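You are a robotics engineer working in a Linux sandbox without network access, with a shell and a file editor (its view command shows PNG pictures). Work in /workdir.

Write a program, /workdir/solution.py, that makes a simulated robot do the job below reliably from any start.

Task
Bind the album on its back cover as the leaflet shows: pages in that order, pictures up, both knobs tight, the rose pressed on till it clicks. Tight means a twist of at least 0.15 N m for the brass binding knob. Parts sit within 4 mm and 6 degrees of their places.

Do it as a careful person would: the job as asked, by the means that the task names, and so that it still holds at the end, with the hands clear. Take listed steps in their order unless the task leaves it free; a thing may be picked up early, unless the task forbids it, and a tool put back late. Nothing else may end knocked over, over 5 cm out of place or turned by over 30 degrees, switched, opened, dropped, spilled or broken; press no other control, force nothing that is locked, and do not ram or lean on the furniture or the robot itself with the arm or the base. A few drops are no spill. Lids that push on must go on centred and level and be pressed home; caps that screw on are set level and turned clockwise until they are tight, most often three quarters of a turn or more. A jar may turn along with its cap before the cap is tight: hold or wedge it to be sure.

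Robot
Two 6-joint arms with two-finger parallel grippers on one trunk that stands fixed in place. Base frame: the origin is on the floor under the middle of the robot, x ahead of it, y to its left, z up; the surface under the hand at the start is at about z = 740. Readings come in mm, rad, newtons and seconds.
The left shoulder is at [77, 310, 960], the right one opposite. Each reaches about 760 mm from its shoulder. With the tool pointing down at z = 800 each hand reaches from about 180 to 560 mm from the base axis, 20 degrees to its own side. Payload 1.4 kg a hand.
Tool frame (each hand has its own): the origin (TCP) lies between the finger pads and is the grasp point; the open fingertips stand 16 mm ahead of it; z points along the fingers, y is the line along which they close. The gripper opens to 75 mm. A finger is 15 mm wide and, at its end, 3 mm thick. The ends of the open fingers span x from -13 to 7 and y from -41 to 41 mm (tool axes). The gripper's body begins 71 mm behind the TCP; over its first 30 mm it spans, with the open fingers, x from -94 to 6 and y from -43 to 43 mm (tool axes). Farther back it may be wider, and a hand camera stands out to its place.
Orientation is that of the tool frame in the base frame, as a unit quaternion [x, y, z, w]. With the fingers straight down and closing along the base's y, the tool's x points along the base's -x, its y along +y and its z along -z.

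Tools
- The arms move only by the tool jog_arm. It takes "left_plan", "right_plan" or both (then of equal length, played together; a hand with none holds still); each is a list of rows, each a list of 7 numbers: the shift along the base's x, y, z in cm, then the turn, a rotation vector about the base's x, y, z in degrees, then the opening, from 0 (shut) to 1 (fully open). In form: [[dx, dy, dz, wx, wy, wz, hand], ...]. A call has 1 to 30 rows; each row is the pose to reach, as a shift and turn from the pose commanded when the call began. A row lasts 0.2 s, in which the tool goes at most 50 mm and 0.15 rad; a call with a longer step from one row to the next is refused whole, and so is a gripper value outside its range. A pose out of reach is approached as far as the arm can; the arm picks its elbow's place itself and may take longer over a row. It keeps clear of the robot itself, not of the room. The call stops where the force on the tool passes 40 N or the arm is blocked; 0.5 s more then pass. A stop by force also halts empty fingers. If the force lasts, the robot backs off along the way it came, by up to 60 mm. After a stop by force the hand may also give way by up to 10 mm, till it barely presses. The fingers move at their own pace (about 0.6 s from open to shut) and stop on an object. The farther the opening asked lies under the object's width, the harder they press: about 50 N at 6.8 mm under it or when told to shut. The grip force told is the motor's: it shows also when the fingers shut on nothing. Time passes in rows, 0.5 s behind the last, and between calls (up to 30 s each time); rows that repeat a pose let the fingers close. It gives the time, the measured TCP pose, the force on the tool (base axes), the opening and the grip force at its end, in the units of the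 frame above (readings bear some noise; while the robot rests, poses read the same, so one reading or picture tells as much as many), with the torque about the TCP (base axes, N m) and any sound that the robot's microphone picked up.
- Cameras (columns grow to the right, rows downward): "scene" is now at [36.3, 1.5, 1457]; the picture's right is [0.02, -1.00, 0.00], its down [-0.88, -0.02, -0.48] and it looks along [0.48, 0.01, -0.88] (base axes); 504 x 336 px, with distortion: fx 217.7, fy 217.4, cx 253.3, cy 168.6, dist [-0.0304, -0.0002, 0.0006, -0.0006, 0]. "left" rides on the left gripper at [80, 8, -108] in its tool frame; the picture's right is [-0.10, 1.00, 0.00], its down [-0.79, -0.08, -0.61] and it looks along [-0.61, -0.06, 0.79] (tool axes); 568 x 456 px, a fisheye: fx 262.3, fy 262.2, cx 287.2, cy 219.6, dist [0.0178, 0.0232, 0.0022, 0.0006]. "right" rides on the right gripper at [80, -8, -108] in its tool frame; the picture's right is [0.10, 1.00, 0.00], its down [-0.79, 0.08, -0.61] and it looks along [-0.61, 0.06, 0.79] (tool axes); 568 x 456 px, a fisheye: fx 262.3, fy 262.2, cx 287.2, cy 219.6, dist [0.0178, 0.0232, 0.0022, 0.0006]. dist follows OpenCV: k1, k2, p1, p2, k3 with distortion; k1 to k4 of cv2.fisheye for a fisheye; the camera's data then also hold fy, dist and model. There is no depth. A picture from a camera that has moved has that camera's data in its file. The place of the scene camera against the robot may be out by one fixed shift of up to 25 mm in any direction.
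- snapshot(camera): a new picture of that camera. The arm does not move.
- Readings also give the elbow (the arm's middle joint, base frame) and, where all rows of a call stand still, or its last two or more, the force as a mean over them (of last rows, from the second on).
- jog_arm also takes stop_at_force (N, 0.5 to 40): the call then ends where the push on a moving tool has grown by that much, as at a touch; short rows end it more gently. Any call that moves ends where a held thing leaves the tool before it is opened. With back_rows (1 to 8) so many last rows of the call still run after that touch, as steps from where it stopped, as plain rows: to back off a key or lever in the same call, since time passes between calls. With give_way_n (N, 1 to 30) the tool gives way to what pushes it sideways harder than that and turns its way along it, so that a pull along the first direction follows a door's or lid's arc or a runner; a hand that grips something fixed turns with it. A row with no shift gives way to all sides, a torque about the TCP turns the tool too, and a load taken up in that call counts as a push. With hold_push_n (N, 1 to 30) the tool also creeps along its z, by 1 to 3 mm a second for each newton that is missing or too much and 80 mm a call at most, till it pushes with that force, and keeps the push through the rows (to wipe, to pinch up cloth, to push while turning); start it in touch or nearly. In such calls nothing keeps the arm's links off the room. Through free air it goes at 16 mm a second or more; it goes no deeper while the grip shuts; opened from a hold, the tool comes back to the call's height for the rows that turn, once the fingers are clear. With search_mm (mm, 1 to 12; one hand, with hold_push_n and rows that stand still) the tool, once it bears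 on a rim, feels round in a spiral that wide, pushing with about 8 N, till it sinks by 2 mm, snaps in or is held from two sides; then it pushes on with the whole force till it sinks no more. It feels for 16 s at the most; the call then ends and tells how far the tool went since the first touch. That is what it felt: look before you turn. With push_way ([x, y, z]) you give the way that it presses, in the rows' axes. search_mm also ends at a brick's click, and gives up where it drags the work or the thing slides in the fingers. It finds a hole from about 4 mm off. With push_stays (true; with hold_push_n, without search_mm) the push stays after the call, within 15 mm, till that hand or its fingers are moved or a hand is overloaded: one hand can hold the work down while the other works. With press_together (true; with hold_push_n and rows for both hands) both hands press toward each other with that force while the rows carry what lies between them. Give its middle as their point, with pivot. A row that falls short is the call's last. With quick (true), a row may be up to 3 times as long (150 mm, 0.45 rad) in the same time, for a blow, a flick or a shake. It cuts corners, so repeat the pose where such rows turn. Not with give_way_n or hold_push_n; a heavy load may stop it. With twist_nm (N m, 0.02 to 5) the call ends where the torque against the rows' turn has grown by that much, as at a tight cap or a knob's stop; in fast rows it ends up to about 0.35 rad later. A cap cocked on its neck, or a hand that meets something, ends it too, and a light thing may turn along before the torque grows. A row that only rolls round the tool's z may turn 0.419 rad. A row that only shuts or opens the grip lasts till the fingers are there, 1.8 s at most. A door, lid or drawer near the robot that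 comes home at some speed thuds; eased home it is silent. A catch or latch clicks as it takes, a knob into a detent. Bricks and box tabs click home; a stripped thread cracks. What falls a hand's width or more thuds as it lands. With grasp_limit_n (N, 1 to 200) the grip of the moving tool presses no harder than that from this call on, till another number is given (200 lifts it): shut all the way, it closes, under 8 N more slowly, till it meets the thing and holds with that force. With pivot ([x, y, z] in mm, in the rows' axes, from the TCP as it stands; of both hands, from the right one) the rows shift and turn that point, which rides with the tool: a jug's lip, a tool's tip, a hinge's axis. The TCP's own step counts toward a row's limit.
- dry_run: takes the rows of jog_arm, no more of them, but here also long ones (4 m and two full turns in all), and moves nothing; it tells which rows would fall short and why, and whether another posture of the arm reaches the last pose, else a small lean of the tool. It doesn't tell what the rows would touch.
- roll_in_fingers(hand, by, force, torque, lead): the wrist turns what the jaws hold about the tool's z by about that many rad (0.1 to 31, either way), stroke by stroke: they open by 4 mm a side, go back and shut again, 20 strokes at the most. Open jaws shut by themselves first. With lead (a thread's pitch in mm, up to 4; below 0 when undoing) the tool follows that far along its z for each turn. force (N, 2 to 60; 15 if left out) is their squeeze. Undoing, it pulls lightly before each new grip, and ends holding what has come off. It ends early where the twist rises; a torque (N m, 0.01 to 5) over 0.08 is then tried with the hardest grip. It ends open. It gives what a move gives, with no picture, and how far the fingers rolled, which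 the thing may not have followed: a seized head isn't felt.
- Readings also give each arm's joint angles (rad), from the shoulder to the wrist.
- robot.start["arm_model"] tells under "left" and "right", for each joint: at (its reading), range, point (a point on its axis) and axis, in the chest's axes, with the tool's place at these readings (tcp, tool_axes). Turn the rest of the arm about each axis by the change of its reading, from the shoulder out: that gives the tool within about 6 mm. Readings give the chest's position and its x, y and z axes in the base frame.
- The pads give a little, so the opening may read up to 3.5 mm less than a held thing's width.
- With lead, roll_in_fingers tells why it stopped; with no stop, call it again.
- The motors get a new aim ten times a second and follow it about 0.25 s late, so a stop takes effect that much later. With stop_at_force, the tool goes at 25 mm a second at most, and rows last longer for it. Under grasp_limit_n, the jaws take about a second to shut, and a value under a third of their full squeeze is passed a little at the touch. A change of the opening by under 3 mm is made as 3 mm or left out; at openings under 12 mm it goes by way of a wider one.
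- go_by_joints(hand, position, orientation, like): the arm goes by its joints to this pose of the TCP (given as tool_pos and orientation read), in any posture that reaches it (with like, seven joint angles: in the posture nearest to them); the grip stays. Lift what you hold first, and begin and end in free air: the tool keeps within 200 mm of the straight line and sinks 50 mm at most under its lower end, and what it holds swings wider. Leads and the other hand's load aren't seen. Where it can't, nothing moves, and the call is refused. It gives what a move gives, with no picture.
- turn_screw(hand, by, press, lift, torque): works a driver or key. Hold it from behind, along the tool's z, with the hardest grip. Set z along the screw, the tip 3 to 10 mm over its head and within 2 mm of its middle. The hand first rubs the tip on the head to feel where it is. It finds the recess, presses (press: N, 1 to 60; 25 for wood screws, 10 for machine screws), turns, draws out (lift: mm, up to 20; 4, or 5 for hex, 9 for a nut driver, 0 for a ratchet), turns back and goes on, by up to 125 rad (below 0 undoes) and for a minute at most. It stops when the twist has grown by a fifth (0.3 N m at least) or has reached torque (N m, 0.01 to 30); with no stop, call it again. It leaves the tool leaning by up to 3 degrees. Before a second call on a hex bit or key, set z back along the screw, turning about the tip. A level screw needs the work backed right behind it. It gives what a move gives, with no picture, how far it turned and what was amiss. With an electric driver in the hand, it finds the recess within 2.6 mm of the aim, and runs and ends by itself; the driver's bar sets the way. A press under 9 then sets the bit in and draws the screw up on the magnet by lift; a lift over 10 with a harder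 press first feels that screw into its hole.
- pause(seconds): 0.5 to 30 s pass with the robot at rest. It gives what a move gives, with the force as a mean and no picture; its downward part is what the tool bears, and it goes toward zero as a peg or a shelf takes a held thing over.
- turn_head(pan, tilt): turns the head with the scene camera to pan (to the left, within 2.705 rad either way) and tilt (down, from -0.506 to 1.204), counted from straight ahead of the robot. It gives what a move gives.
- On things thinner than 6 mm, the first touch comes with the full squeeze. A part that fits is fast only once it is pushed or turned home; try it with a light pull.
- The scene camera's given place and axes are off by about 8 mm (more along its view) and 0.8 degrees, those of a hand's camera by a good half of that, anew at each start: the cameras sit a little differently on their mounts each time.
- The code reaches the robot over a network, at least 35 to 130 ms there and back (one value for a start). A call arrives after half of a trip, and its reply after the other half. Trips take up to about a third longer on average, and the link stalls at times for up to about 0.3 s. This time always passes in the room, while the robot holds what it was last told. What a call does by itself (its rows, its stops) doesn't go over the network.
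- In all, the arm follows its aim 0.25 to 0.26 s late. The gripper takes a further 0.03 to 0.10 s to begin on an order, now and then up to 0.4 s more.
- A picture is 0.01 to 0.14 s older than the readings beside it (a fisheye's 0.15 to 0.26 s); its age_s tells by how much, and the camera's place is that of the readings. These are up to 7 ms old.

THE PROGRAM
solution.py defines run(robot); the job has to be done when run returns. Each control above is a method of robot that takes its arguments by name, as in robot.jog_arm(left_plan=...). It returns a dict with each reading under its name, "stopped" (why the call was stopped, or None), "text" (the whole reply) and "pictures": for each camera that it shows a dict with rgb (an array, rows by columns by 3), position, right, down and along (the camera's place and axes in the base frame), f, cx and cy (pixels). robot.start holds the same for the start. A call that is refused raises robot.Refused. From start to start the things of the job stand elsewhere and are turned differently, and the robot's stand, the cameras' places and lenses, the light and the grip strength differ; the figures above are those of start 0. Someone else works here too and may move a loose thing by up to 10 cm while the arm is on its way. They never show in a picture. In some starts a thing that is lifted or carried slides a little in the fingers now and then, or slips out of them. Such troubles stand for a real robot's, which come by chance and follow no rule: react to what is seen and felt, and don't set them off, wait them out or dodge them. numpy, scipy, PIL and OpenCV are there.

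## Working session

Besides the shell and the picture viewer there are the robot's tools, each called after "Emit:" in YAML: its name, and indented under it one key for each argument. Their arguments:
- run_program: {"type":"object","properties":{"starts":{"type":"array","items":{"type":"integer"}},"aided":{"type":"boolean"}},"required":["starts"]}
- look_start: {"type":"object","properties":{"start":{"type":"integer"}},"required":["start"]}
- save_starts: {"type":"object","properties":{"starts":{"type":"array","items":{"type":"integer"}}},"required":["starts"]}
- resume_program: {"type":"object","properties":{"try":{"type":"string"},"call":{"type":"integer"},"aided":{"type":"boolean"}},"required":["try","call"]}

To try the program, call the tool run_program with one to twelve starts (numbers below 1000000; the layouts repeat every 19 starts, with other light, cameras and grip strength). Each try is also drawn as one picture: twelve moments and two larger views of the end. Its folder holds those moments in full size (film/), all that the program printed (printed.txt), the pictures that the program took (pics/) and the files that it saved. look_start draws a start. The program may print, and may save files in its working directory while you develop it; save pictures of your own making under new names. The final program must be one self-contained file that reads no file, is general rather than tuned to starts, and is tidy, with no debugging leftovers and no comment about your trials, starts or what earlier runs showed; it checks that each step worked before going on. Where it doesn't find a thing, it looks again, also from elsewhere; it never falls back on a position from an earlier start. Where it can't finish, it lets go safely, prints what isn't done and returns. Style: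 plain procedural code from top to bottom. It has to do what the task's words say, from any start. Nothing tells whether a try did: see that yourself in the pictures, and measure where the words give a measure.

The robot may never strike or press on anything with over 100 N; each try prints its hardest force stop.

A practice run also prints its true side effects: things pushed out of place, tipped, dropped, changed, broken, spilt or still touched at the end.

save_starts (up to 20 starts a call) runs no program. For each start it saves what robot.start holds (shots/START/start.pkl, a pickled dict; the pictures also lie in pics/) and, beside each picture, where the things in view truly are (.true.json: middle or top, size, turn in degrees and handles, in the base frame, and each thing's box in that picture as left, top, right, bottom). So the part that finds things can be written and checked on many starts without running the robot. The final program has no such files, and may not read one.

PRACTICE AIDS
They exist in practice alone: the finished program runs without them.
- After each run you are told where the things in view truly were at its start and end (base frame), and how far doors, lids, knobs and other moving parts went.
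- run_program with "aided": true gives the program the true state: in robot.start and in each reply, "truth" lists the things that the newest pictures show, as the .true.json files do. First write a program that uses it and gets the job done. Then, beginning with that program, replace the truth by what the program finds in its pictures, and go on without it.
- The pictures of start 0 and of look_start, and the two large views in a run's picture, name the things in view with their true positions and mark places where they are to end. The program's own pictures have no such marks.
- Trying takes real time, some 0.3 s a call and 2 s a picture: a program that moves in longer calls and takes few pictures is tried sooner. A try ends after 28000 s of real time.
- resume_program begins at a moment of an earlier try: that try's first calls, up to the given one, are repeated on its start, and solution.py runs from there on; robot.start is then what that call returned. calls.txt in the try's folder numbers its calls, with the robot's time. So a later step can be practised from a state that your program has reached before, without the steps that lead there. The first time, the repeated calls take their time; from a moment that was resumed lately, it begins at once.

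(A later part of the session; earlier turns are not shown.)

```bash
cd /workdir && ls -la . src dev runs && cat build.sh && cat src/a_head.py src/b_arm.py
```

```text
.:
total 84
drwxr-xr-x  9 agent agent  4096 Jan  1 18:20 .
drwxr-xr-x 22 root  root   4096 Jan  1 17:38 ..
drwxr-xr-x  2 agent agent  4096 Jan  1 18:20 __pycache__
-rwxr-xr-x  1 agent agent   169 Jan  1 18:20 build.sh
drwxr-xr-x  3 agent agent  4096 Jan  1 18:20 dev
-rw-r--r--  1 agent agent   480 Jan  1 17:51 lst.py
-rw-r--r--  1 agent agent   837 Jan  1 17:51 lst2.py
drwxr-xr-x  2 agent agent  4096 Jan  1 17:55 pics
drwxr-xr-x  9 agent agent  4096 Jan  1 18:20 runs
drwxr-xr-x 21 agent agent  4096 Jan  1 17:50 shots
-rw-r--r--  1 agent agent 31263 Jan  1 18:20 solution.py
drwxr-xr-x  2 agent agent  4096 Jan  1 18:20 src
drwxr-xr-x  3 agent agent  4096 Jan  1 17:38 start0

dev:
total 114844
drwxr-xr-x 3 agent agent     4096 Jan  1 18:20 .
drwxr-xr-x 9 agent agent     4096 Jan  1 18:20 ..
drwxr-xr-x 2 agent agent     4096 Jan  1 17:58 __pycache__
-rw-r--r-- 1 agent agent 63805225 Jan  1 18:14 d10.pkl
-rw-r--r-- 1 agent agent     1395 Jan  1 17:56 geo.py
-rw-r--r-- 1 agent agent     5220 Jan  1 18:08 grid.py
-rw-r--r-- 1 agent agent     1666 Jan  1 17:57 kin.py
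-rw-r--r-- 1 agent agent     1147 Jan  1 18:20 main_survey.py
-rw-r--r-- 1 agent agent     1432 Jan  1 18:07 plot.py
-rw-r--r-- 1 agent agent    35883 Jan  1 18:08 reg16.pkl
-rw-r--r-- 1 agent agent      924 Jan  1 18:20 replay.py
-rw-r--r-- 1 agent agent      719 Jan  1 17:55 sheet.py
-rw-r--r-- 1 agent agent      620 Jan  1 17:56 t1.py
-rw-r--r-- 1 agent agent     1243 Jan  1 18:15 t10.py
-rw-r--r-- 1 agent agent     2065 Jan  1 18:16 t11.py
-rw-r--r-- 1 agent agent     3533 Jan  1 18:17 t12.py
-rw-r--r-- 1 agent agent      686 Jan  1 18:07 t2.py
-rw-r--r-- 1 agent agent     1183 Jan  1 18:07 t3.py
-rw-r--r-- 1 agent agent      799 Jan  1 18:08 t4.py
-rw-r--r-- 1 agent agent     2265 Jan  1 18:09 t5.py
-rw-r--r-- 1 agent agent     1578 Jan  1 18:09 t6.py
-rw-r--r-- 1 agent agent      243 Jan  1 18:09 t7.py
-rw-r--r-- 1 agent agent     1620 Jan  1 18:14 t8.py
-rw-r--r-- 1 agent agent     1478 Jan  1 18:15 t9.py
-rw-r--r-- 1 agent agent 53658303 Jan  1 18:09 views16.pkl

runs:
total 36
drwxr-xr-x 9 agent agent 4096 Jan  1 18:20 .
drwxr-xr-x 9 agent agent 4096 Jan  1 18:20 ..
drwxr-xr-x 3 agent agent 4096 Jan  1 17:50 002_start1
drwxr-xr-x 4 agent agent 4096 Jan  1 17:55 003_start0
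drwxr-xr-x 4 agent agent 4096 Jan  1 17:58 004_start1
drwxr-xr-x 4 agent agent 4096 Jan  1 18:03 004_start16
drwxr-xr-x 4 agent agent 4096 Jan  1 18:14 005_start10
drwxr-xr-x 4 agent agent 4096 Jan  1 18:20 006_start0
drwxr-xr-x 4 agent agent 4096 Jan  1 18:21 006_start5

src:
total 48
drwxr-xr-x 2 agent agent  4096 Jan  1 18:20 .
drwxr-xr-x 9 agent agent  4096 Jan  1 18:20 ..
-rw-r--r-- 1 agent agent  2350 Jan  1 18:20 a_head.py
-rw-r--r-- 1 agent agent  7489 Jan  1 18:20 b_arm.py
-rw-r--r-- 1 agent agent 14632 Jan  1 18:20 c_cam.py
-rw-r--r-- 1 agent agent  4292 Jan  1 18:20 d_setup.py
-rw-r--r-- 1 agent agent  1353 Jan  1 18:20 dev.py
#!/bin/bash
# ./build.sh MAIN  -> dev build with logging
cd /workdir; cat src/[a-y]_*.py ${1:-src/z_main.py} src/dev.py > solution.py; python3 -m py_compile solution.py
"""Bind the board album: thread pages and spacer rings on the posts, screw on the knobs, press on the rose.

Lengths are in mm. A pose is a 4x4 matrix. The hand cameras are located on the grid of the project board,
so all things are measured in one frame that does not depend on the arms' readings.
"""
import cv2
import numpy as np
from scipy.spatial.transform import Rotation

SIDE = {"left": 1, "right": -1}
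JOINTS = [0, 1, 3, 4, 5, 6]
OPENING = 75.0
TABLE_Z = 740.0
BOARD_Z = 748.0
BOARD_HALF = np.array([170.0, 420.0])
BOARD_FROM_JIG = np.array([-45.0, 0.0])
GRID = 20.0
TRAVEL_Z = 860.0
UP = np.array([0.0, 0.0, 1.0])
# Outline of a finger as its camera sees it: tool x, thickness outward from the pad, tool z.
FINGER = np.array([[9.7, 14, -35], [8.8, 6.3, -13.7], [6.9, 2.8, 16], [6.9, 0, 16], [-6.1, 0, 16], [-40.8, 0, -35]])

arms = {}
world = {}


# ---------------------------------------------------------------- poses

def pose(place, yaw=0.0):
    T = np.eye(4)
    T[:3, :3] = Rotation.from_euler("z", yaw, degrees=True).as_matrix()
    T[:3, 3] = place
    return T


def hand_pose(place, yaw, pitch=0.0):
    """Fingers down, leaning by pitch so that they point away from the camera's side."""
    T = pose(place, yaw)
    T[:3, :3] = T[:3, :3] @ Rotation.from_euler("y", 180 - pitch, degrees=True).as_matrix()
    return T


def nudge(T, step):
    """Shift a pose by step[:3] and turn it about its own origin by the rotation vector step[3:]."""
    N = T.copy()
    N[:3, 3] += step[:3]
    if len(step) == 6:
        N[:3, :3] = Rotation.from_rotvec(step[3:]).as_matrix() @ T[:3, :3]
    return N


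def gap(T, T0):
    """The step that nudges T0 to T."""
    return np.r_[T[:3, 3] - T0[:3, 3], Rotation.from_matrix(T[:3, :3] @ T0[:3, :3].T).as_rotvec()]


def apply(T, points):
    return np.asarray(points, float) @ T[:3, :3].T + T[:3, 3]


def inverse(T):
    return np.linalg.inv(T)


def frame(axes, place):
    u, _, vt = np.linalg.svd(np.array(axes, float).T)
    T = np.eye(4)
    T[:3, :3] = u @ vt
    T[:3, 3] = place
    return T


def length(v):
    return np.linalg.norm(v, axis=-1)


def wrap(angle, period=360.0):
    return (angle + period / 2) % period - period / 2


def yaw_of(T):
    return np.degrees(np.arctan2(T[1, 0], T[0, 0]))


def tilt_of(T):
    return np.degrees(np.arccos(np.clip(T[2, 2], -1, 1)))


# ---------------------------------------------------------------- arm model

def set_up_arm(start, hand):
    model = start["arm_model"][hand]
    chest = np.array(start["chest position"], float)
    axes = np.array(model["axis"])[JOINTS]
    arm = dict(hand=hand, at=np.array(model["at"])[JOINTS], limits=np.array(model["range"])[JOINTS],
               points=np.array(model["point"])[JOINTS] + chest, axes=axes / length(axes)[:, None],
               home=frame(model["tool_axes"], model["tcp"] + chest), opening=OPENING,
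               samples=[], errors=np.zeros(19), doubt=np.diag(ERROR_PRIOR ** 2), local=None)
    arm["told_mount"] = arm["mount"] = told_mount(hand)
    arms[hand] = arm
    note_readings(start)
    arm["command"] = arm["read"]
    arm["aim_q"] = arm["q"]


def told_mount(hand):
    place = np.array([80.0, 8 * SIDE[hand], -108])
    along = np.array([0, 0, -4.0]) - place
    along /= length(along)
    right = np.array([place[1], -place[0], 0]) / -length(place[:2])
    return frame([right, np.cross(along, right), along], place)


def note_readings(reply):
    for hand, arm in arms.items():
        T = np.eye(4)
        T[:3, :3] = Rotation.from_quat(reply[hand + "_orientation"]).as_matrix()
        T[:3, 3] = reply[hand + "_tool_pos"]
        arm.update(read=T, q=np.array(reply[hand + "_joint angles"])[JOINTS], width=reply[hand + "_gripper_width"],
                   force=np.array(reply.get(hand + "_mean force", reply[hand + "_force"])),
                   moment=np.array(reply[hand + "_moment"]))


def kinematics(arm, q):
    """Tool pose, Jacobian and joint places at joint angles q."""
    R, t = np.eye(3), np.zeros(3)
    axes, places = np.empty((6, 3)), np.empty((6, 3))
    turns = Rotation.from_rotvec(arm["axes"] * (q - arm["at"])[:, None]).as_matrix()
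    for j, (axis, point, turn) in enumerate(zip(arm["axes"], arm["points"], turns)):
        axes[j], places[j] = R @ axis, R @ point + t
        t = t + R @ (point - turn @ point)
        R = R @ turn
    T = np.eye(4)
    T[:3, :3], T[:3, 3] = R, t
    T = T @ arm["home"]
    return T, np.vstack([np.cross(axes, T[:3, 3] - places).T, axes.T]), places


def solve_joints(arm, T, q=None):
    """Joint angles that put the tool at T, or None where it is out of reach."""
    if q is None:
        side = SIDE[arm["hand"]]
        out = T[:2, 3] - arm["points"][0, :2]
        bearing = np.degrees(np.arctan2(out[1], out[0]))
        roll = wrap(np.degrees(np.arctan2(-T[0, 1], T[1, 1])) - bearing)
        q = np.array([-side * np.radians(bearing), 0.7, 1.4, 0.9, 1.57, side * np.radians(roll)])
    weight = np.array([1, 1, 1, 200, 200, 200.0])
    for _ in range(25):
        q = np.clip(q, *arm["limits"].T)
        now, jacobian, _ = kinematics(arm, q)
        error = gap(T, now) * weight
        if length(error) < 0.01:
            return q
        jacobian = jacobian * weight[:, None]
        step = np.linalg.solve(jacobian.T @ jacobian + np.eye(6) * min(50, length(error)), jacobian.T @ error)
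        q = q + step * min(1, 0.5 / np.abs(step).max())
    return None


# Joint offsets, sag of four joints under gravity, place of the base, and what is left of the camera's mounting.
ERROR_PRIOR = np.r_[np.radians([1.5, 1, 1, 4, 4, 4]), 0.02, 0.02, 0.05, 0.05, 8, 8, 4, 1, 1, 1, np.radians([0.4] * 3)]
ERROR_NOISE = np.r_[0.8, 0.8, 0.8, np.radians([0.2] * 3)]


def error_terms(arm, q):
    """How each error of the arm moves the true tool away from where it is read."""
    T, jacobian, places = kinematics(arm, q)
    lever = np.cross(jacobian[3:].T, apply(T, [-44, 0, -130]) - places)[:, 2] / 1000
    return np.hstack([jacobian, (jacobian * lever)[:, 1:5], np.eye(6)[:, :3], np.kron(np.eye(2), T[:3, :3])])


def reading_error(arm, q):
    error = error_terms(arm, q) @ arm["errors"]
    if arm["local"] is not None:
        near_q, rest = arm["local"]
        error = error + rest * np.exp(-np.sum((q - near_q) ** 2) / 0.3)
    return error


def true_tool(arm):
    return nudge(arm["read"], reading_error(arm, arm["q"]))


def joints_for(arm, T, q=None):
    """Joint readings at which the true tool stands at T, or None."""
    q = solve_joints(arm, nudge(T, -reading_error(arm, q)) if q is not None else T, q)
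    return None if q is None else solve_joints(arm, nudge(T, -reading_error(arm, q)), q)


def learn_errors(arm):
    """Fit the arm's errors to all camera poses measured so far."""
    information, pull = np.diag(ERROR_PRIOR ** -2), 0
    to_tool = inverse(arm["mount"])
    for q, terms, read, camera in arm["samples"]:
        error = gap(camera @ to_tool, read)
        weighted = terms.T / ERROR_NOISE ** 2
        information, pull = information + weighted @ terms, pull + weighted @ error
    arm["doubt"] = np.linalg.inv(information)
    arm["errors"] = arm["doubt"] @ pull
    arm["local"] = q, error - terms @ arm["errors"]


# ---------------------------------------------------------------- moving

def send(robot, arm, commands, opening=None, **options):
    """Play commanded poses. Returns the reply and whether they were played to the end."""
    if opening is not None:
        arm["opening"] = float(np.clip(opening, 0, OPENING))
    for first in range(0, len(commands), 30):
        part = commands[first:first + 30]
        steps = [gap(T, arm["command"]) for T in part]
        rows = [[float(v) for v in (*(s[:3] / 10), *np.degrees(s[3:]), arm["opening"] / OPENING)] for s in steps]
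        reply = robot.jog_arm(**{arm["hand"] + "_plan": rows}, **options)
        note_readings(reply)
        if reply["stopped"] or "out of reach" in reply["text"]:
            arm["command"], arm["aim_q"] = arm["read"], arm["q"]
            return reply, False
        arm["command"] = part[-1]
    q = solve_joints(arm, arm["command"], arm["q"])
    arm["aim_q"] = arm["q"] if q is None else q
    return reply, True


def fill_rows(start, poses, stride=45.0):
    """Put poses in between, so that no row is too long."""
    rows = []
    for T in poses:
        step = gap(T, start)
        count = int(max(length(step[:3]) / stride, length(step[3:]) / 0.14)) + 1
        rows += [nudge(start, step * k / count) for k in range(1, count + 1)]
        start = T
    return rows


def swing(arm, q0, q1):
    """Poses from q0 to q1 along the joints, no lower than the line between the ends."""
    T0, T1 = kinematics(arm, q0)[0], kinematics(arm, q1)[0]
    count = int(max(length(gap(T1, T0)[:3]) / 36, np.abs(q1 - q0).max() / 0.11)) + 1
    poses = []
    for share in np.arange(1, count + 1) / count:
        T = kinematics(arm, q0 + share * (q1 - q0))[0]
        T[2, 3] = max(T[2, 3], T0[2, 3] + share * (T1[2, 3] - T0[2, 3]))
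        poses.append(T)
    return poses


def wobble(arm, q, point, sizes):
    """Poses that rock the hand about a point, so that every joint works free of its friction."""
    T, jacobian, _ = kinematics(arm, q)
    lever = T[:3, 3] - apply(T, point)
    twists = np.vstack([np.cross(np.eye(3), lever).T, np.eye(3)])
    rates = np.linalg.solve(jacobian, twists)
    wanted = np.array([0.011, 0.017, 0.02, 0.02, 0.018, 0.018])
    out = np.r_[T[:2, 3] - arm["points"][0, :2], 0]
    out /= length(out)
    turns = [a * out + b * np.cross(UP, out) + c * UP
             for a in (-0.035, -0.025, 0.025, 0.035) for b in (0.03, 0.045) for c in (-0.02, 0, 0.02)]
    turn = max(turns, key=lambda w: np.minimum(np.abs(rates @ w) / wanted, 1).sum() - 10 * length(w))
    return [twists @ turn * size for size in sizes]
```

```bash
cd /workdir && cat src/c_cam.py src/d_setup.py src/dev.py dev/main_survey.py dev/replay.py
```

```text
# ---------------------------------------------------------------- cameras

def project(pic, points, camera=None):
    camera = pic["pose"] if camera is None else camera
    p = (np.asarray(points, float) - camera[:3, 3]) @ camera[:3, :3]
    k = pic["dist"]
    if pic["model"] == "fisheye":
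        radius = np.hypot(p[..., 0], p[..., 1]) + 1e-9
        angle = np.arctan2(radius, p[..., 2])
        a2 = angle ** 2
        scale = angle * (1 + a2 * (k[0] + a2 * (k[1] + a2 * (k[2] + a2 * k[3])))) / radius
        x, y = p[..., 0] * scale, p[..., 1] * scale
    else:
        depth = np.maximum(p[..., 2], 1e-3)
        a, b = p[..., 0] / depth, p[..., 1] / depth
        r2 = np.minimum(a * a + b * b, 4)
        scale = 1 + r2 * (k[0] + r2 * (k[1] + r2 * k[4]))
        x = a * scale + 2 * k[2] * a * b + k[3] * (r2 + 2 * a * a)
        y = b * scale + k[2] * (r2 + 2 * b * b) + 2 * k[3] * a * b
    return np.stack([pic["f"] * x + pic["cx"], pic["fy"] * y + pic["cy"]], -1)


def fisheye_rays(pic):
    rows, columns = pic["rgb"].shape[:2]
    x, y = np.meshgrid((np.arange(columns) - pic["cx"]) / pic["f"], (np.arange(rows) - pic["cy"]) / pic["fy"])
    radius = np.hypot(x, y) + 1e-9
    table = np.linspace(0, 1.6, 2000)
    angle = np.interp(radius, table * np.polyval([*pic["dist"][::-1], 1], table ** 2), table)
    return np.stack([x / radius * np.sin(angle), y / radius * np.sin(angle), np.cos(angle)], -1)


def on_plane(camera, rays, z):
    ways = rays @ camera[:3, :3].T
    return camera[:3, 3] + ways * ((z - camera[2, 3]) / np.minimum(ways[..., 2], -1e-3))[..., None]


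def blur(image, sigma):
    return cv2.GaussianBlur(image, (0, 0), sigma)


def sample(image, pixels, smooth=False):
    pixels = pixels.astype(np.float32)
    return cv2.remap(image, pixels[..., 0], pixels[..., 1], cv2.INTER_CUBIC if smooth else cv2.INTER_LINEAR)


def plane_points(low, high, z, step):
    """A raster on a level plane; its rows run along x, its columns along y."""
    x, y = np.meshgrid(np.arange(low[0], high[0], step), np.arange(low[1], high[1], step), indexing="ij")
    return np.stack([x, y, np.full(x.shape, z)], -1)


def take_picture(robot, camera):
    pic = dict(robot.snapshot(camera=camera)["pictures"][camera], camera=camera)
    pic["pose"] = frame([pic["right"], pic["down"], pic["along"]], pic["position"])
    pic["colour"] = pic["rgb"].astype(np.float32)
    pic["grey"] = pic["colour"] @ np.array([0.3, 0.55, 0.15], np.float32)
    return pic


def tint_of(colour):
    """Red over green and blue over green, as logarithms: this hardly changes in a shadow."""
    return np.log((np.maximum(colour[..., [0, 2]], 0) + 4) / (np.maximum(colour[..., 1:2], 0) + 4))


def gripper_mask(pic, arm):
    """The pixels that the gripper leaves free."""
    free = np.ones(pic["grey"].shape, np.uint8)
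    shapes = [np.array([[x, y, z] for x in (-94, 6) for y in (-48, 48) for z in (-71, -101)], float)]
    for side in (-1, 1):
        outline = np.vstack([FINGER, [[10, 27, -71], [-66, 0, -71], [10, 0, -71]]])
        outline[:, 1] = side * (arm["width"] / 2 + outline[:, 1])
        shapes += [outline[1:], outline[[0, 1, 5, 6, 7, 8]]]
        shapes[-2] = outline[1:6]
    for shape in shapes:
        hull = cv2.convexHull(np.round(project(pic, shape, arm["mount"])).astype(np.int32))
        cv2.fillConvexPoly(free, hull, 0)
    free[int(project(pic, [6, 0, -71], arm["mount"])[1]):] = 0
    free &= arm["rays"][..., 2] > 0.47
    return cv2.erode(free, np.ones((5, 5)), borderValue=0) > 0


def find_edges(image, pixels, normals, reach, way=None):
    """For each point the strongest step in the image along its normal: offset in pixels, and height."""
    offsets = np.arange(-reach - 1, reach + 1.1, 0.5)
    profile = sample(image, pixels[:, None] + offsets[None, :, None] * normals[:, None], True)
    steps = (profile[:, 2:] - profile[:, :-2]).reshape(len(pixels), len(offsets) - 2, -1)
    steps = length(steps) if way is None else np.einsum("nkc,nc->nk", steps, way)
    offsets = offsets[1:-1]
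    peaks = (steps[:, 1:-1] >= steps[:, :-2]) & (steps[:, 1:-1] > steps[:, 2:])
    merit = np.where(peaks, steps[:, 1:-1] * np.exp(-0.5 * (offsets[1:-1] / reach) ** 2), 0)
    n, k = np.arange(len(pixels)), merit.argmax(1) + 1
    a, b, c = steps[n, k - 1], steps[n, k], steps[n, k + 1]
    fine = np.clip((a - c) / np.minimum(2 * (a - 2 * b + c), -1e-9), -0.5, 0.5)
    return offsets[k] + 0.5 * fine, np.where(merit.max(1) > 0, b, 0)


def outline_pixels(pic, points, outward, tangents, camera=None):
    """Where outline points show in the picture, and the outward normal there."""
    pixels = project(pic, points, camera)
    along = project(pic, points + 0.1 * tangents, camera) - pixels
    normals = np.stack([along[:, 1], -along[:, 0]], 1) / length(along)[:, None]
    side = np.sum(normals * (project(pic, points + 0.1 * outward, camera) - pixels), 1)
    return pixels, normals * np.where(side < 0, -1, 1)[:, None]


def robust_step(jacobian, offsets, weights, prior, away, scale):
    """Least squares with little weight for outliers; away is how far the estimate is from its prior."""
    step = np.zeros(jacobian.shape[1])
    for spread in scale * np.array([4, 2, 1.4, 1, 1]):
        w = weights / (1 + ((offsets - jacobian @ step) / spread) ** 2) ** 2 / scale ** 2
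        step = np.linalg.solve(jacobian.T @ (jacobian * w[:, None]) + prior, jacobian.T @ (w * offsets) - prior @ away)
    return step


def calibrate_mount(arm, pics):
    """Find where the camera sits on its hand from the outline of the open fingers."""
    points, outward, tangents = [], [], []
    for side in (-1, 1):
        corners = FINGER * [1, side, 1] + [0, side * OPENING / 2, 0]
        for a, b, count, out in zip(corners, corners[1:], (8, 10, 3, 4, 14), (side, side, 0, -side, -side)):
            shares = np.linspace(0.15, 0.85, count) if count > 3 else np.full(count, 0.5)
            points += [a + (b - a) * s for s in shares]
            tangents += [b - a] * count
            outward += [[0, out, 0] if out else [1, 0, 0]] * count
    points, outward, tangents = np.array(points), np.array(outward, float), np.array(tangents)
    pic, told = pics[0], arm["told_mount"]
    grey = np.mean([p["grey"] for p in pics], 0)
    _, normals = outline_pixels(pic, points, outward, tangents, told)
    shifts = np.stack(np.meshgrid(np.arange(-9, 9.1, 0.6), np.arange(-9, 9.1, 0.6), np.arange(-18, 18.1, 1.2)), -1)
    shifts = shifts.reshape(-1, 3) @ told[:3, :3].T
    pixels = project(pic, points - shifts[:, None], told)
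    level = np.log(blur(grey, 1) + 10)
    contrast = sample(level, pixels + 1.5 * normals) - sample(level, pixels - 1.5 * normals)
    mount = nudge(told, shifts[np.clip(contrast, -0.1, 0.5).sum(1).argmax()])
    prior = np.diag(np.r_[[10.0] * 3, np.radians([0.15] * 3)] ** -2)
    for reach in (4, 3, 2, 2):
        pixels, normals = outline_pixels(pic, points, outward, tangents, mount)
        offsets, heights = find_edges(blur(grey, 0.6), pixels, normals, reach, np.ones((len(points), 1)))
        jacobian = np.stack([np.sum((project(pic, points, nudge(mount, d)) - pixels) * normals, 1) / 1e-4
                             for d in np.eye(6) * 1e-4], 1)
        mount = nudge(mount, robust_step(jacobian, offsets, heights > 2.5, prior, gap(mount, told), 0.5))
    arm["mount"] = mount
    return np.mean((np.abs(offsets) < 1) & (heights > 2.5)) > 0.6


# ---------------------------------------------------------------- locating a hand camera on the board's grid

def board_pixels(pic, arm, camera):
    """The pixels that show bare board. Also notes the board's tint in the picture."""
    spots = on_plane(camera, arm["rays"], BOARD_Z)
    inside = np.all(np.abs(spots[..., :2] - world["board"]) < BOARD_HALF, -1) & pic["free"]
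    near = length(spots - camera[:3, 3]) < 2.4 * (camera[2, 3] - BOARD_Z)
    tint, light = tint_of(blur(pic["colour"], 1.5)), blur(pic["grey"], 3)
    expected = arm.get("tint", np.array([-0.05, -0.05]))
    like = inside & (length(tint - expected) < (0.12 if "tint" in arm else 0.4))
    pic["tint"] = expected
    if like.sum() < 500:
        return like & False
    counts, xs, ys = np.histogram2d(*tint[like].T, bins=80, range=[[-0.8, 0.8]] * 2, weights=light[like] ** 2)
    i, j = np.unravel_index(blur(counts, 1).argmax(), counts.shape)
    pic["tint"] = np.median(tint[like & (length(tint - [xs[i] + 0.01, ys[j] + 0.01]) < 0.08)], 0)
    bare = inside & near & (length(tint - pic["tint"]) < 0.11)
    bare &= np.hypot(*np.gradient(np.log(blur(pic["grey"], 1.3) + 4))) < 0.035
    if bare.any():
        bare &= light > 0.4 * np.percentile(light[bare], 70)
    bare = cv2.morphologyEx(bare.astype(np.uint8), cv2.MORPH_CLOSE, np.ones((3, 3)))
    return cv2.erode(bare, np.ones((7, 7))) > 0


def line_image(pic, bare, sigma):
    """Thin bright lines on the bare board, and the noise in that image."""
    mask = bare.astype(np.float32)
    fine, wide = (blur(pic["grey"] * mask, s) / (blur(mask, s) + 1e-3) for s in (sigma, 2.5 * sigma))
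    lines = (fine - wide) * mask
    noise = 1.48 * np.median(np.abs(lines[bare])) + 1e-3
    return np.clip(lines, -4 * noise, 4 * noise).astype(np.float32), noise


def search_grid_attitude(pic, arm, camera, bare, span):
    """The tilt, turn and height of the camera that make the grid square and of the right size."""
    lines, _ = line_image(pic, bare, 1.0)
    spots = on_plane(camera, arm["rays"][bare], BOARD_Z)
    middle = np.average(spots, 0, length(spots - camera[:3, 3]) ** -4)
    raster = plane_points(middle - 128, middle + 127.5, BOARD_Z, 1.0)
    window = np.exp(-0.5 * (length(raster - middle) / 75) ** 2).astype(np.float32)
    turns, scales = np.meshgrid(np.radians(np.arange(-span, span + 0.1, 0.4)), np.arange(0.87, 1.15, 0.007))

    def squareness(tilt_x, tilt_y):
        tilted = nudge(camera, np.radians([0, 0, 0, tilt_x, tilt_y, 0]))
        image = cv2.copyMakeBorder(sample(lines, project(pic, raster, tilted)) * window, 0, 256, 0, 256, 0)
        spectrum = np.fft.fftshift(length(cv2.dft(image, flags=cv2.DFT_COMPLEX_OUTPUT)))
        score = sum(sample(spectrum, 256 + (512 * order / GRID / scales)[..., None] * np.dstack([np.sin(a), np.cos(a)]))
                    for order in (2, 3, 4) for a in (turns, turns + np.pi / 2))
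        best = np.unravel_index(score.argmax(), score.shape)
        return score[best], tilt_x, tilt_y, turns[best], scales[best]

    tilts = np.arange(-span, span + 0.1, 2)
    best = max(squareness(a, b) for a in tilts for b in tilts)
    for step in (1, 0.5):
        best = max(squareness(best[1] + a * step, best[2] + b * step) for a in (-1, 0, 1) for b in (-1, 0, 1))
    _, tilt_x, tilt_y, turn, scale = best
    camera = nudge(camera, np.radians([0, 0, 0, tilt_x, tilt_y, 0]))
    return nudge(camera, np.array([0, 0, (camera[2, 3] - BOARD_Z) * (1 / scale - 1), 0, 0, -turn]))


def fit_grid(pic, arm, camera, bare, prior):
    """Refine the camera's pose on the grid lines. Returns it and how far the lines stand out of the noise."""
    corner = world["board"] - BOARD_HALF
    rays = arm["rays"][bare]
    light = blur(pic["grey"], 3)[bare]
    spots = on_plane(camera, rays, BOARD_Z)
    votes = line_image(pic, bare, 1.0)[0][bare] * length(spots - camera[:3, 3]) ** -2
    for axis in (0, 1):
        phase = np.bincount(((spots[:, axis] - corner[axis]) * 4 // 1).astype(int) % 80, votes, 80)
        phase = np.convolve(np.tile(phase, 3), np.hanning(13), "same")[80:160]
        camera = nudge(camera, -np.eye(3)[axis] * wrap((phase.argmax() + 0.5) / 4, GRID))
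    first = camera
    for sigma, rounds in ((2.2, 3), (1.4, 3), (0.9, 5)):
        lines, noise = line_image(pic, bare, sigma)
        lines, noise = lines[bare], noise * 3.5 * sigma
        narrow, wide = np.hypot(sigma, 0.9), np.hypot(2.5 * sigma, 0.9)
        for _ in range(rounds):
            spots = on_plane(camera, rays, BOARD_Z)
            sight = spots - camera[:3, 3]
            model, jacobian = 0, 0
            for axis in (0, 1):
                normal = np.eye(3)[axis] - np.outer(sight[:, axis] / sight[:, 2], UP)
                zoom = pic["f"] / length(sight) / length(normal)
                off = wrap(spots[:, axis] - corner[axis], GRID) * zoom
                a, b = (np.exp(-0.5 * (off / s) ** 2) / s for s in (narrow, wide))
                model = model + light * zoom * (a - b)
                slope = light * zoom ** 2 * off * (b / wide ** 2 - a / narrow ** 2)
                jacobian = jacobian + slope[:, None] * np.hstack([normal, np.cross(sight, normal)])
            gain = model @ lines / (model @ model)
            if gain <= 0:
                return camera, 0.0
            jacobian = jacobian * gain / noise
            camera = nudge(camera, np.linalg.solve(jacobian.T @ jacobian + prior, jacobian.T @ (lines - gain * model)
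                                                   / noise - prior @ gap(camera, first)))
    return camera, gain * length(model) / noise


GRID_PRIOR = np.diag(np.r_[3, 3, 2, np.radians([0.6] * 3)] ** -2)


def hand_picture(robot, arm):
    pic = take_picture(robot, arm["hand"])
    if "rays" not in arm:
        arm["rays"] = fisheye_rays(pic)
    pic.update(read=pic["pose"] @ inverse(arm["told_mount"]), q=arm["q"], free=gripper_mask(pic, arm),
               width=arm["width"])
    pic["pose"] = nudge(pic["read"], reading_error(arm, arm["q"])) @ arm["mount"]
    return pic


def keep_sample(arm, pic):
    arm["samples"].append((pic["q"], error_terms(arm, pic["q"]), pic["read"], pic["pose"]))
    arm["tint"] = pic["tint"]
    learn_errors(arm)


def look(robot, arm):
    """A picture of a hand's camera with its true pose. "located" tells whether the grid confirmed that pose."""
    pic = hand_picture(robot, arm)
    expected = pic["pose"]
    terms = error_terms(arm, arm["q"])
    doubt = np.sqrt(np.diag(terms @ arm["doubt"] @ terms.T) + ERROR_NOISE ** 2)
    bare = board_pixels(pic, arm, expected)
    pic["located"], pic["score"] = False, 0
    if bare.sum() > 2500:
        starts = [lambda: expected, lambda: search_grid_attitude(pic, arm, expected, bare, 2)]
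        for start in starts[::-1] if doubt[3:].max() > 0.008 else starts:
            camera, score = fit_grid(pic, arm, start(), bare, GRID_PRIOR)
            change = np.abs(gap(camera, expected))
            pic["score"] = score
            if score > 10 and np.all(change < np.r_[6, 6, 6, [0.025] * 3] + 2 * doubt):
                pic.update(pose=camera, located=True)
                keep_sample(arm, pic)
                break
    pic["tool"] = pic["pose"] @ inverse(arm["mount"])
    return pic


# ---------------------------------------------------------------- getting to know the place

def bearing_to(arm, place):
    out = np.asarray(place)[:2] - arm["points"][0, :2]
    return np.degrees(np.arctan2(out[1], out[0]))


def travel(robot, arm, T, opening=None, clear=TRAVEL_Z):
    """Rise to the height clear, swing across and sink to the true pose T. Returns whether it got there."""
    goal = joints_for(arm, T)
    if goal is None:
        return False
    start, end = arm["command"], kinematics(arm, goal)[0]
    poses = []
    ends = []
    for T_end, q in ((start, arm["aim_q"]), (end, goal)):
        raised = nudge(T_end, UP * max(0, clear - T_end[2, 3]))
        raised_q = solve_joints(arm, raised, q)
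        ends.append(q if raised_q is None else raised_q)
    poses += [kinematics(arm, ends[0])[0]] + swing(arm, *ends) + [end, end]
    return send(robot, arm, fill_rows(start, poses), opening)[1]


def park(robot, arm):
    side = SIDE[arm["hand"]]
    return travel(robot, arm, hand_pose([270, 430 * side, 960], 20 * side), OPENING)


def back_cover_match(pic, middle, reach, step):
    """The place near middle that looks most like the dark back cover in its four light brackets."""
    half = np.array([80.0, 102.0])
    raster = plane_points(middle - reach - half, middle + reach + half, BOARD_Z + 4, step)
    pixels = project(pic, raster)
    image = np.log(sample(pic["grey"], pixels) + 10)
    x, y = np.abs(plane_points(-half, half + step / 2, 0, step)[..., :2]).transpose(2, 0, 1)
    template = np.where((x < 57.5) & (y < 80), -1.0, np.where((x > 33) & (x < 68) & (y > 56) & (y < 91), 0.3, 0))
    if "free" in pic:
        seen = sample(pic["free"].astype(np.float32), pixels) > 0.99
        image = np.where(seen, image, np.median(image[seen]) - 0.4)
    score = cv2.matchTemplate(image.astype(np.float32), template.astype(np.float32), cv2.TM_CCOEFF_NORMED)
    i, j = np.unravel_index(score.argmax(), score.shape)
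    return raster[i, j, :2] + half, score[i, j]


def find_back_cover(robot):
    for pan, tilt in ((0.15, 1.0), (-0.2, 0.9), (0.5, 0.9)):
        robot.turn_head(pan=pan, tilt=tilt)
        place, score = back_cover_match(take_picture(robot, "scene"), np.array([480.0, 50.0]), np.array([200, 400]), 2.5)
        if score > 0.6:
            world["jig"], world["board"] = place, place + BOARD_FROM_JIG
            return True
    return False


def view_pose(arm, place, turn, height, back):
    """A pose that looks at place with the hand turned from its bearing; the fingers stay behind the place."""
    yaw = bearing_to(arm, place) + turn
    ahead = np.array([np.cos(np.radians(yaw)), np.sin(np.radians(yaw))])
    for pitch in (0, 10, 20, 30, 40):
        spot = np.asarray(place)[:2] + ahead * (back - 2.5 * pitch)
        T = hand_pose([*spot, height], yaw, pitch)
        q = joints_for(arm, T)
        if q is not None and q[2] > 0.6 and q[3] < 1.48:
            return T
    return None


def calibrate(robot, arm):
    """Look at the back cover from several sides, to tie the arm's readings and its camera to the board."""
    pics = []
    for turn in (0, 45, -45, 20, -20, 65, -65):
        T = view_pose(arm, world["jig"], turn, 900, 30)
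        if T is None or not travel(robot, arm, T, OPENING):
            continue
        pic = hand_picture(robot, arm)
        bare = board_pixels(pic, arm, pic["pose"])
        if bare.sum() < 5000:
            continue
        pic["pose"] = search_grid_attitude(pic, arm, pic["pose"], bare, 4 if pics else 8)
        place, match = back_cover_match(pic, world["jig"], 60, 1.0)
        if match < 0.6:
            continue
        if not any(other["samples"] for other in arms.values()):
            world["jig"], world["board"] = place, place + BOARD_FROM_JIG
        pic["pose"] = nudge(pic["pose"], np.r_[world["jig"] - place, 0])
        bare = board_pixels(pic, arm, pic["pose"])
        pic["pose"], score = fit_grid(pic, arm, pic["pose"], bare, GRID_PRIOR / 10)
        trace("calibrate", arm["hand"], turn, match, score)
        if score < 10:
            continue
        pic["located"] = True
        pics.append(pic)
        mounted = calibrate_mount(arm, pics)
        keep_sample(arm, pic)
        if len(pics) >= 3 and mounted:
            return pics
    return None


# ---- development only
import pickle, time
np.set_printoptions(precision=2, suppress=True, linewidth=220)
LOG = []
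LAST = {}
def trace(*a):
    print('[%d %.0fs]' % (len(LOG), LAST.get('t', 0)), *[round(float(x), 2) if isinstance(x, (float, np.floating)) else x for x in a], flush=True)
class Logged:
    def __init__(self, robot):
        self.r = robot; self.start = robot.start; self.Refused = robot.Refused; LAST.update(robot.start)
    def __getattr__(self, name):
        def call(**k):
            try: r = getattr(self.r, name)(**k)
            except self.r.Refused as e:
                LOG.append((name, k, 'refused ' + str(e))); trace('REFUSED', name, e); raise
            LOG.append((name, k, r)); LAST.update(r)
            if r.get('stopped'): trace('STOPPED', r['stopped'])
            for ln in r['text'].split('\n'):
                if name != 'dry_run' and any(w in ln for w in ('out of reach', 'sound', 'heard', 'micro')): trace('TEXT', ln[:200])
            return r
        return call
def truth(name):
    return [t for t in LAST.get('truth', []) if name in t['name']]
_run = run
def run(robot):
    t0 = time.process_time()
    try: _run(Logged(robot))
    finally:
        trace('cpu', time.process_time() - t0)
        if not getattr(robot, 'is_replay', False) is True: pickle.dump((robot.start, LOG), open('log.pkl', 'wb'))
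def run(robot):
    for hand in SIDE: set_up_arm(robot.start, hand)
    for hand in SIDE: park(robot, arms[hand])
    trace(find_back_cover(robot), world, truth('back')[0]['centre'])
    pics = world['pics'] = []
    for hand, arm in arms.items():
        got = calibrate(robot, arm)
        trace(hand, got is not None, world['jig'], gap(arm['mount'], arm['told_mount']), arm['errors'][:6] * 57.3)
        pics += got
        side = SIDE[hand]
        for dx, dy, pitch in ((-110, 150, 0), (-110, 350, 0), (20, 380, 20), (20, 150, 20)):
            place = world['jig'] + [dx, dy * side]
            place[0] = max(place[0], 320)
            yaw = bearing_to(arm, place) / 2
            T = hand_pose([*place, 910], yaw, pitch)
            for k in range(10):
                q = joints_for(arm, T)
                if q is not None and q[2] > 0.6: break
                T = nudge(T, [-20, 0, 0])
            ok = travel(robot, arm, T, 0)
            t0 = true_tool(arm)
            pic = look(robot, arm); pics.append(pic)
            trace(ok, pic['located'], pic['score'], gap(pic['tool'], t0) * [1, 1, 1, 57, 57, 57])
        park(robot, arm)
import pickle, runpy, types, sys, numpy as np
class Done(BaseException): pass
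class Replay:
    is_replay=True
    class Refused(Exception): pass
    def __init__(s,run,stop=None):
        s.start,s.log=pickle.load(open(f'/workdir/runs/{run}/log.pkl','rb')); s.i=0; s.stop=stop
    def __getattr__(s,name):
        def call(**k):
            if s.i>=len(s.log) or s.i==s.stop: raise Done()
            n,kk,r=s.log[s.i]
            if n!=name: print('diverged at',s.i,n,name); raise Done()
            s.i+=1
            if isinstance(r,str): raise s.Refused(r)
            return r
        return call
def module(path='/workdir/solution.py'):
    m=types.ModuleType('sol'); exec(compile(open(path).read(),path,'exec'),m.__dict__); return m
def replay(run,stop=None,path='/workdir/solution.py',patch=None):
    m=module(path); r=Replay(run,stop)
    if patch: patch(m)
    try: m.run(r)
    except Done: pass
    return m,r
```

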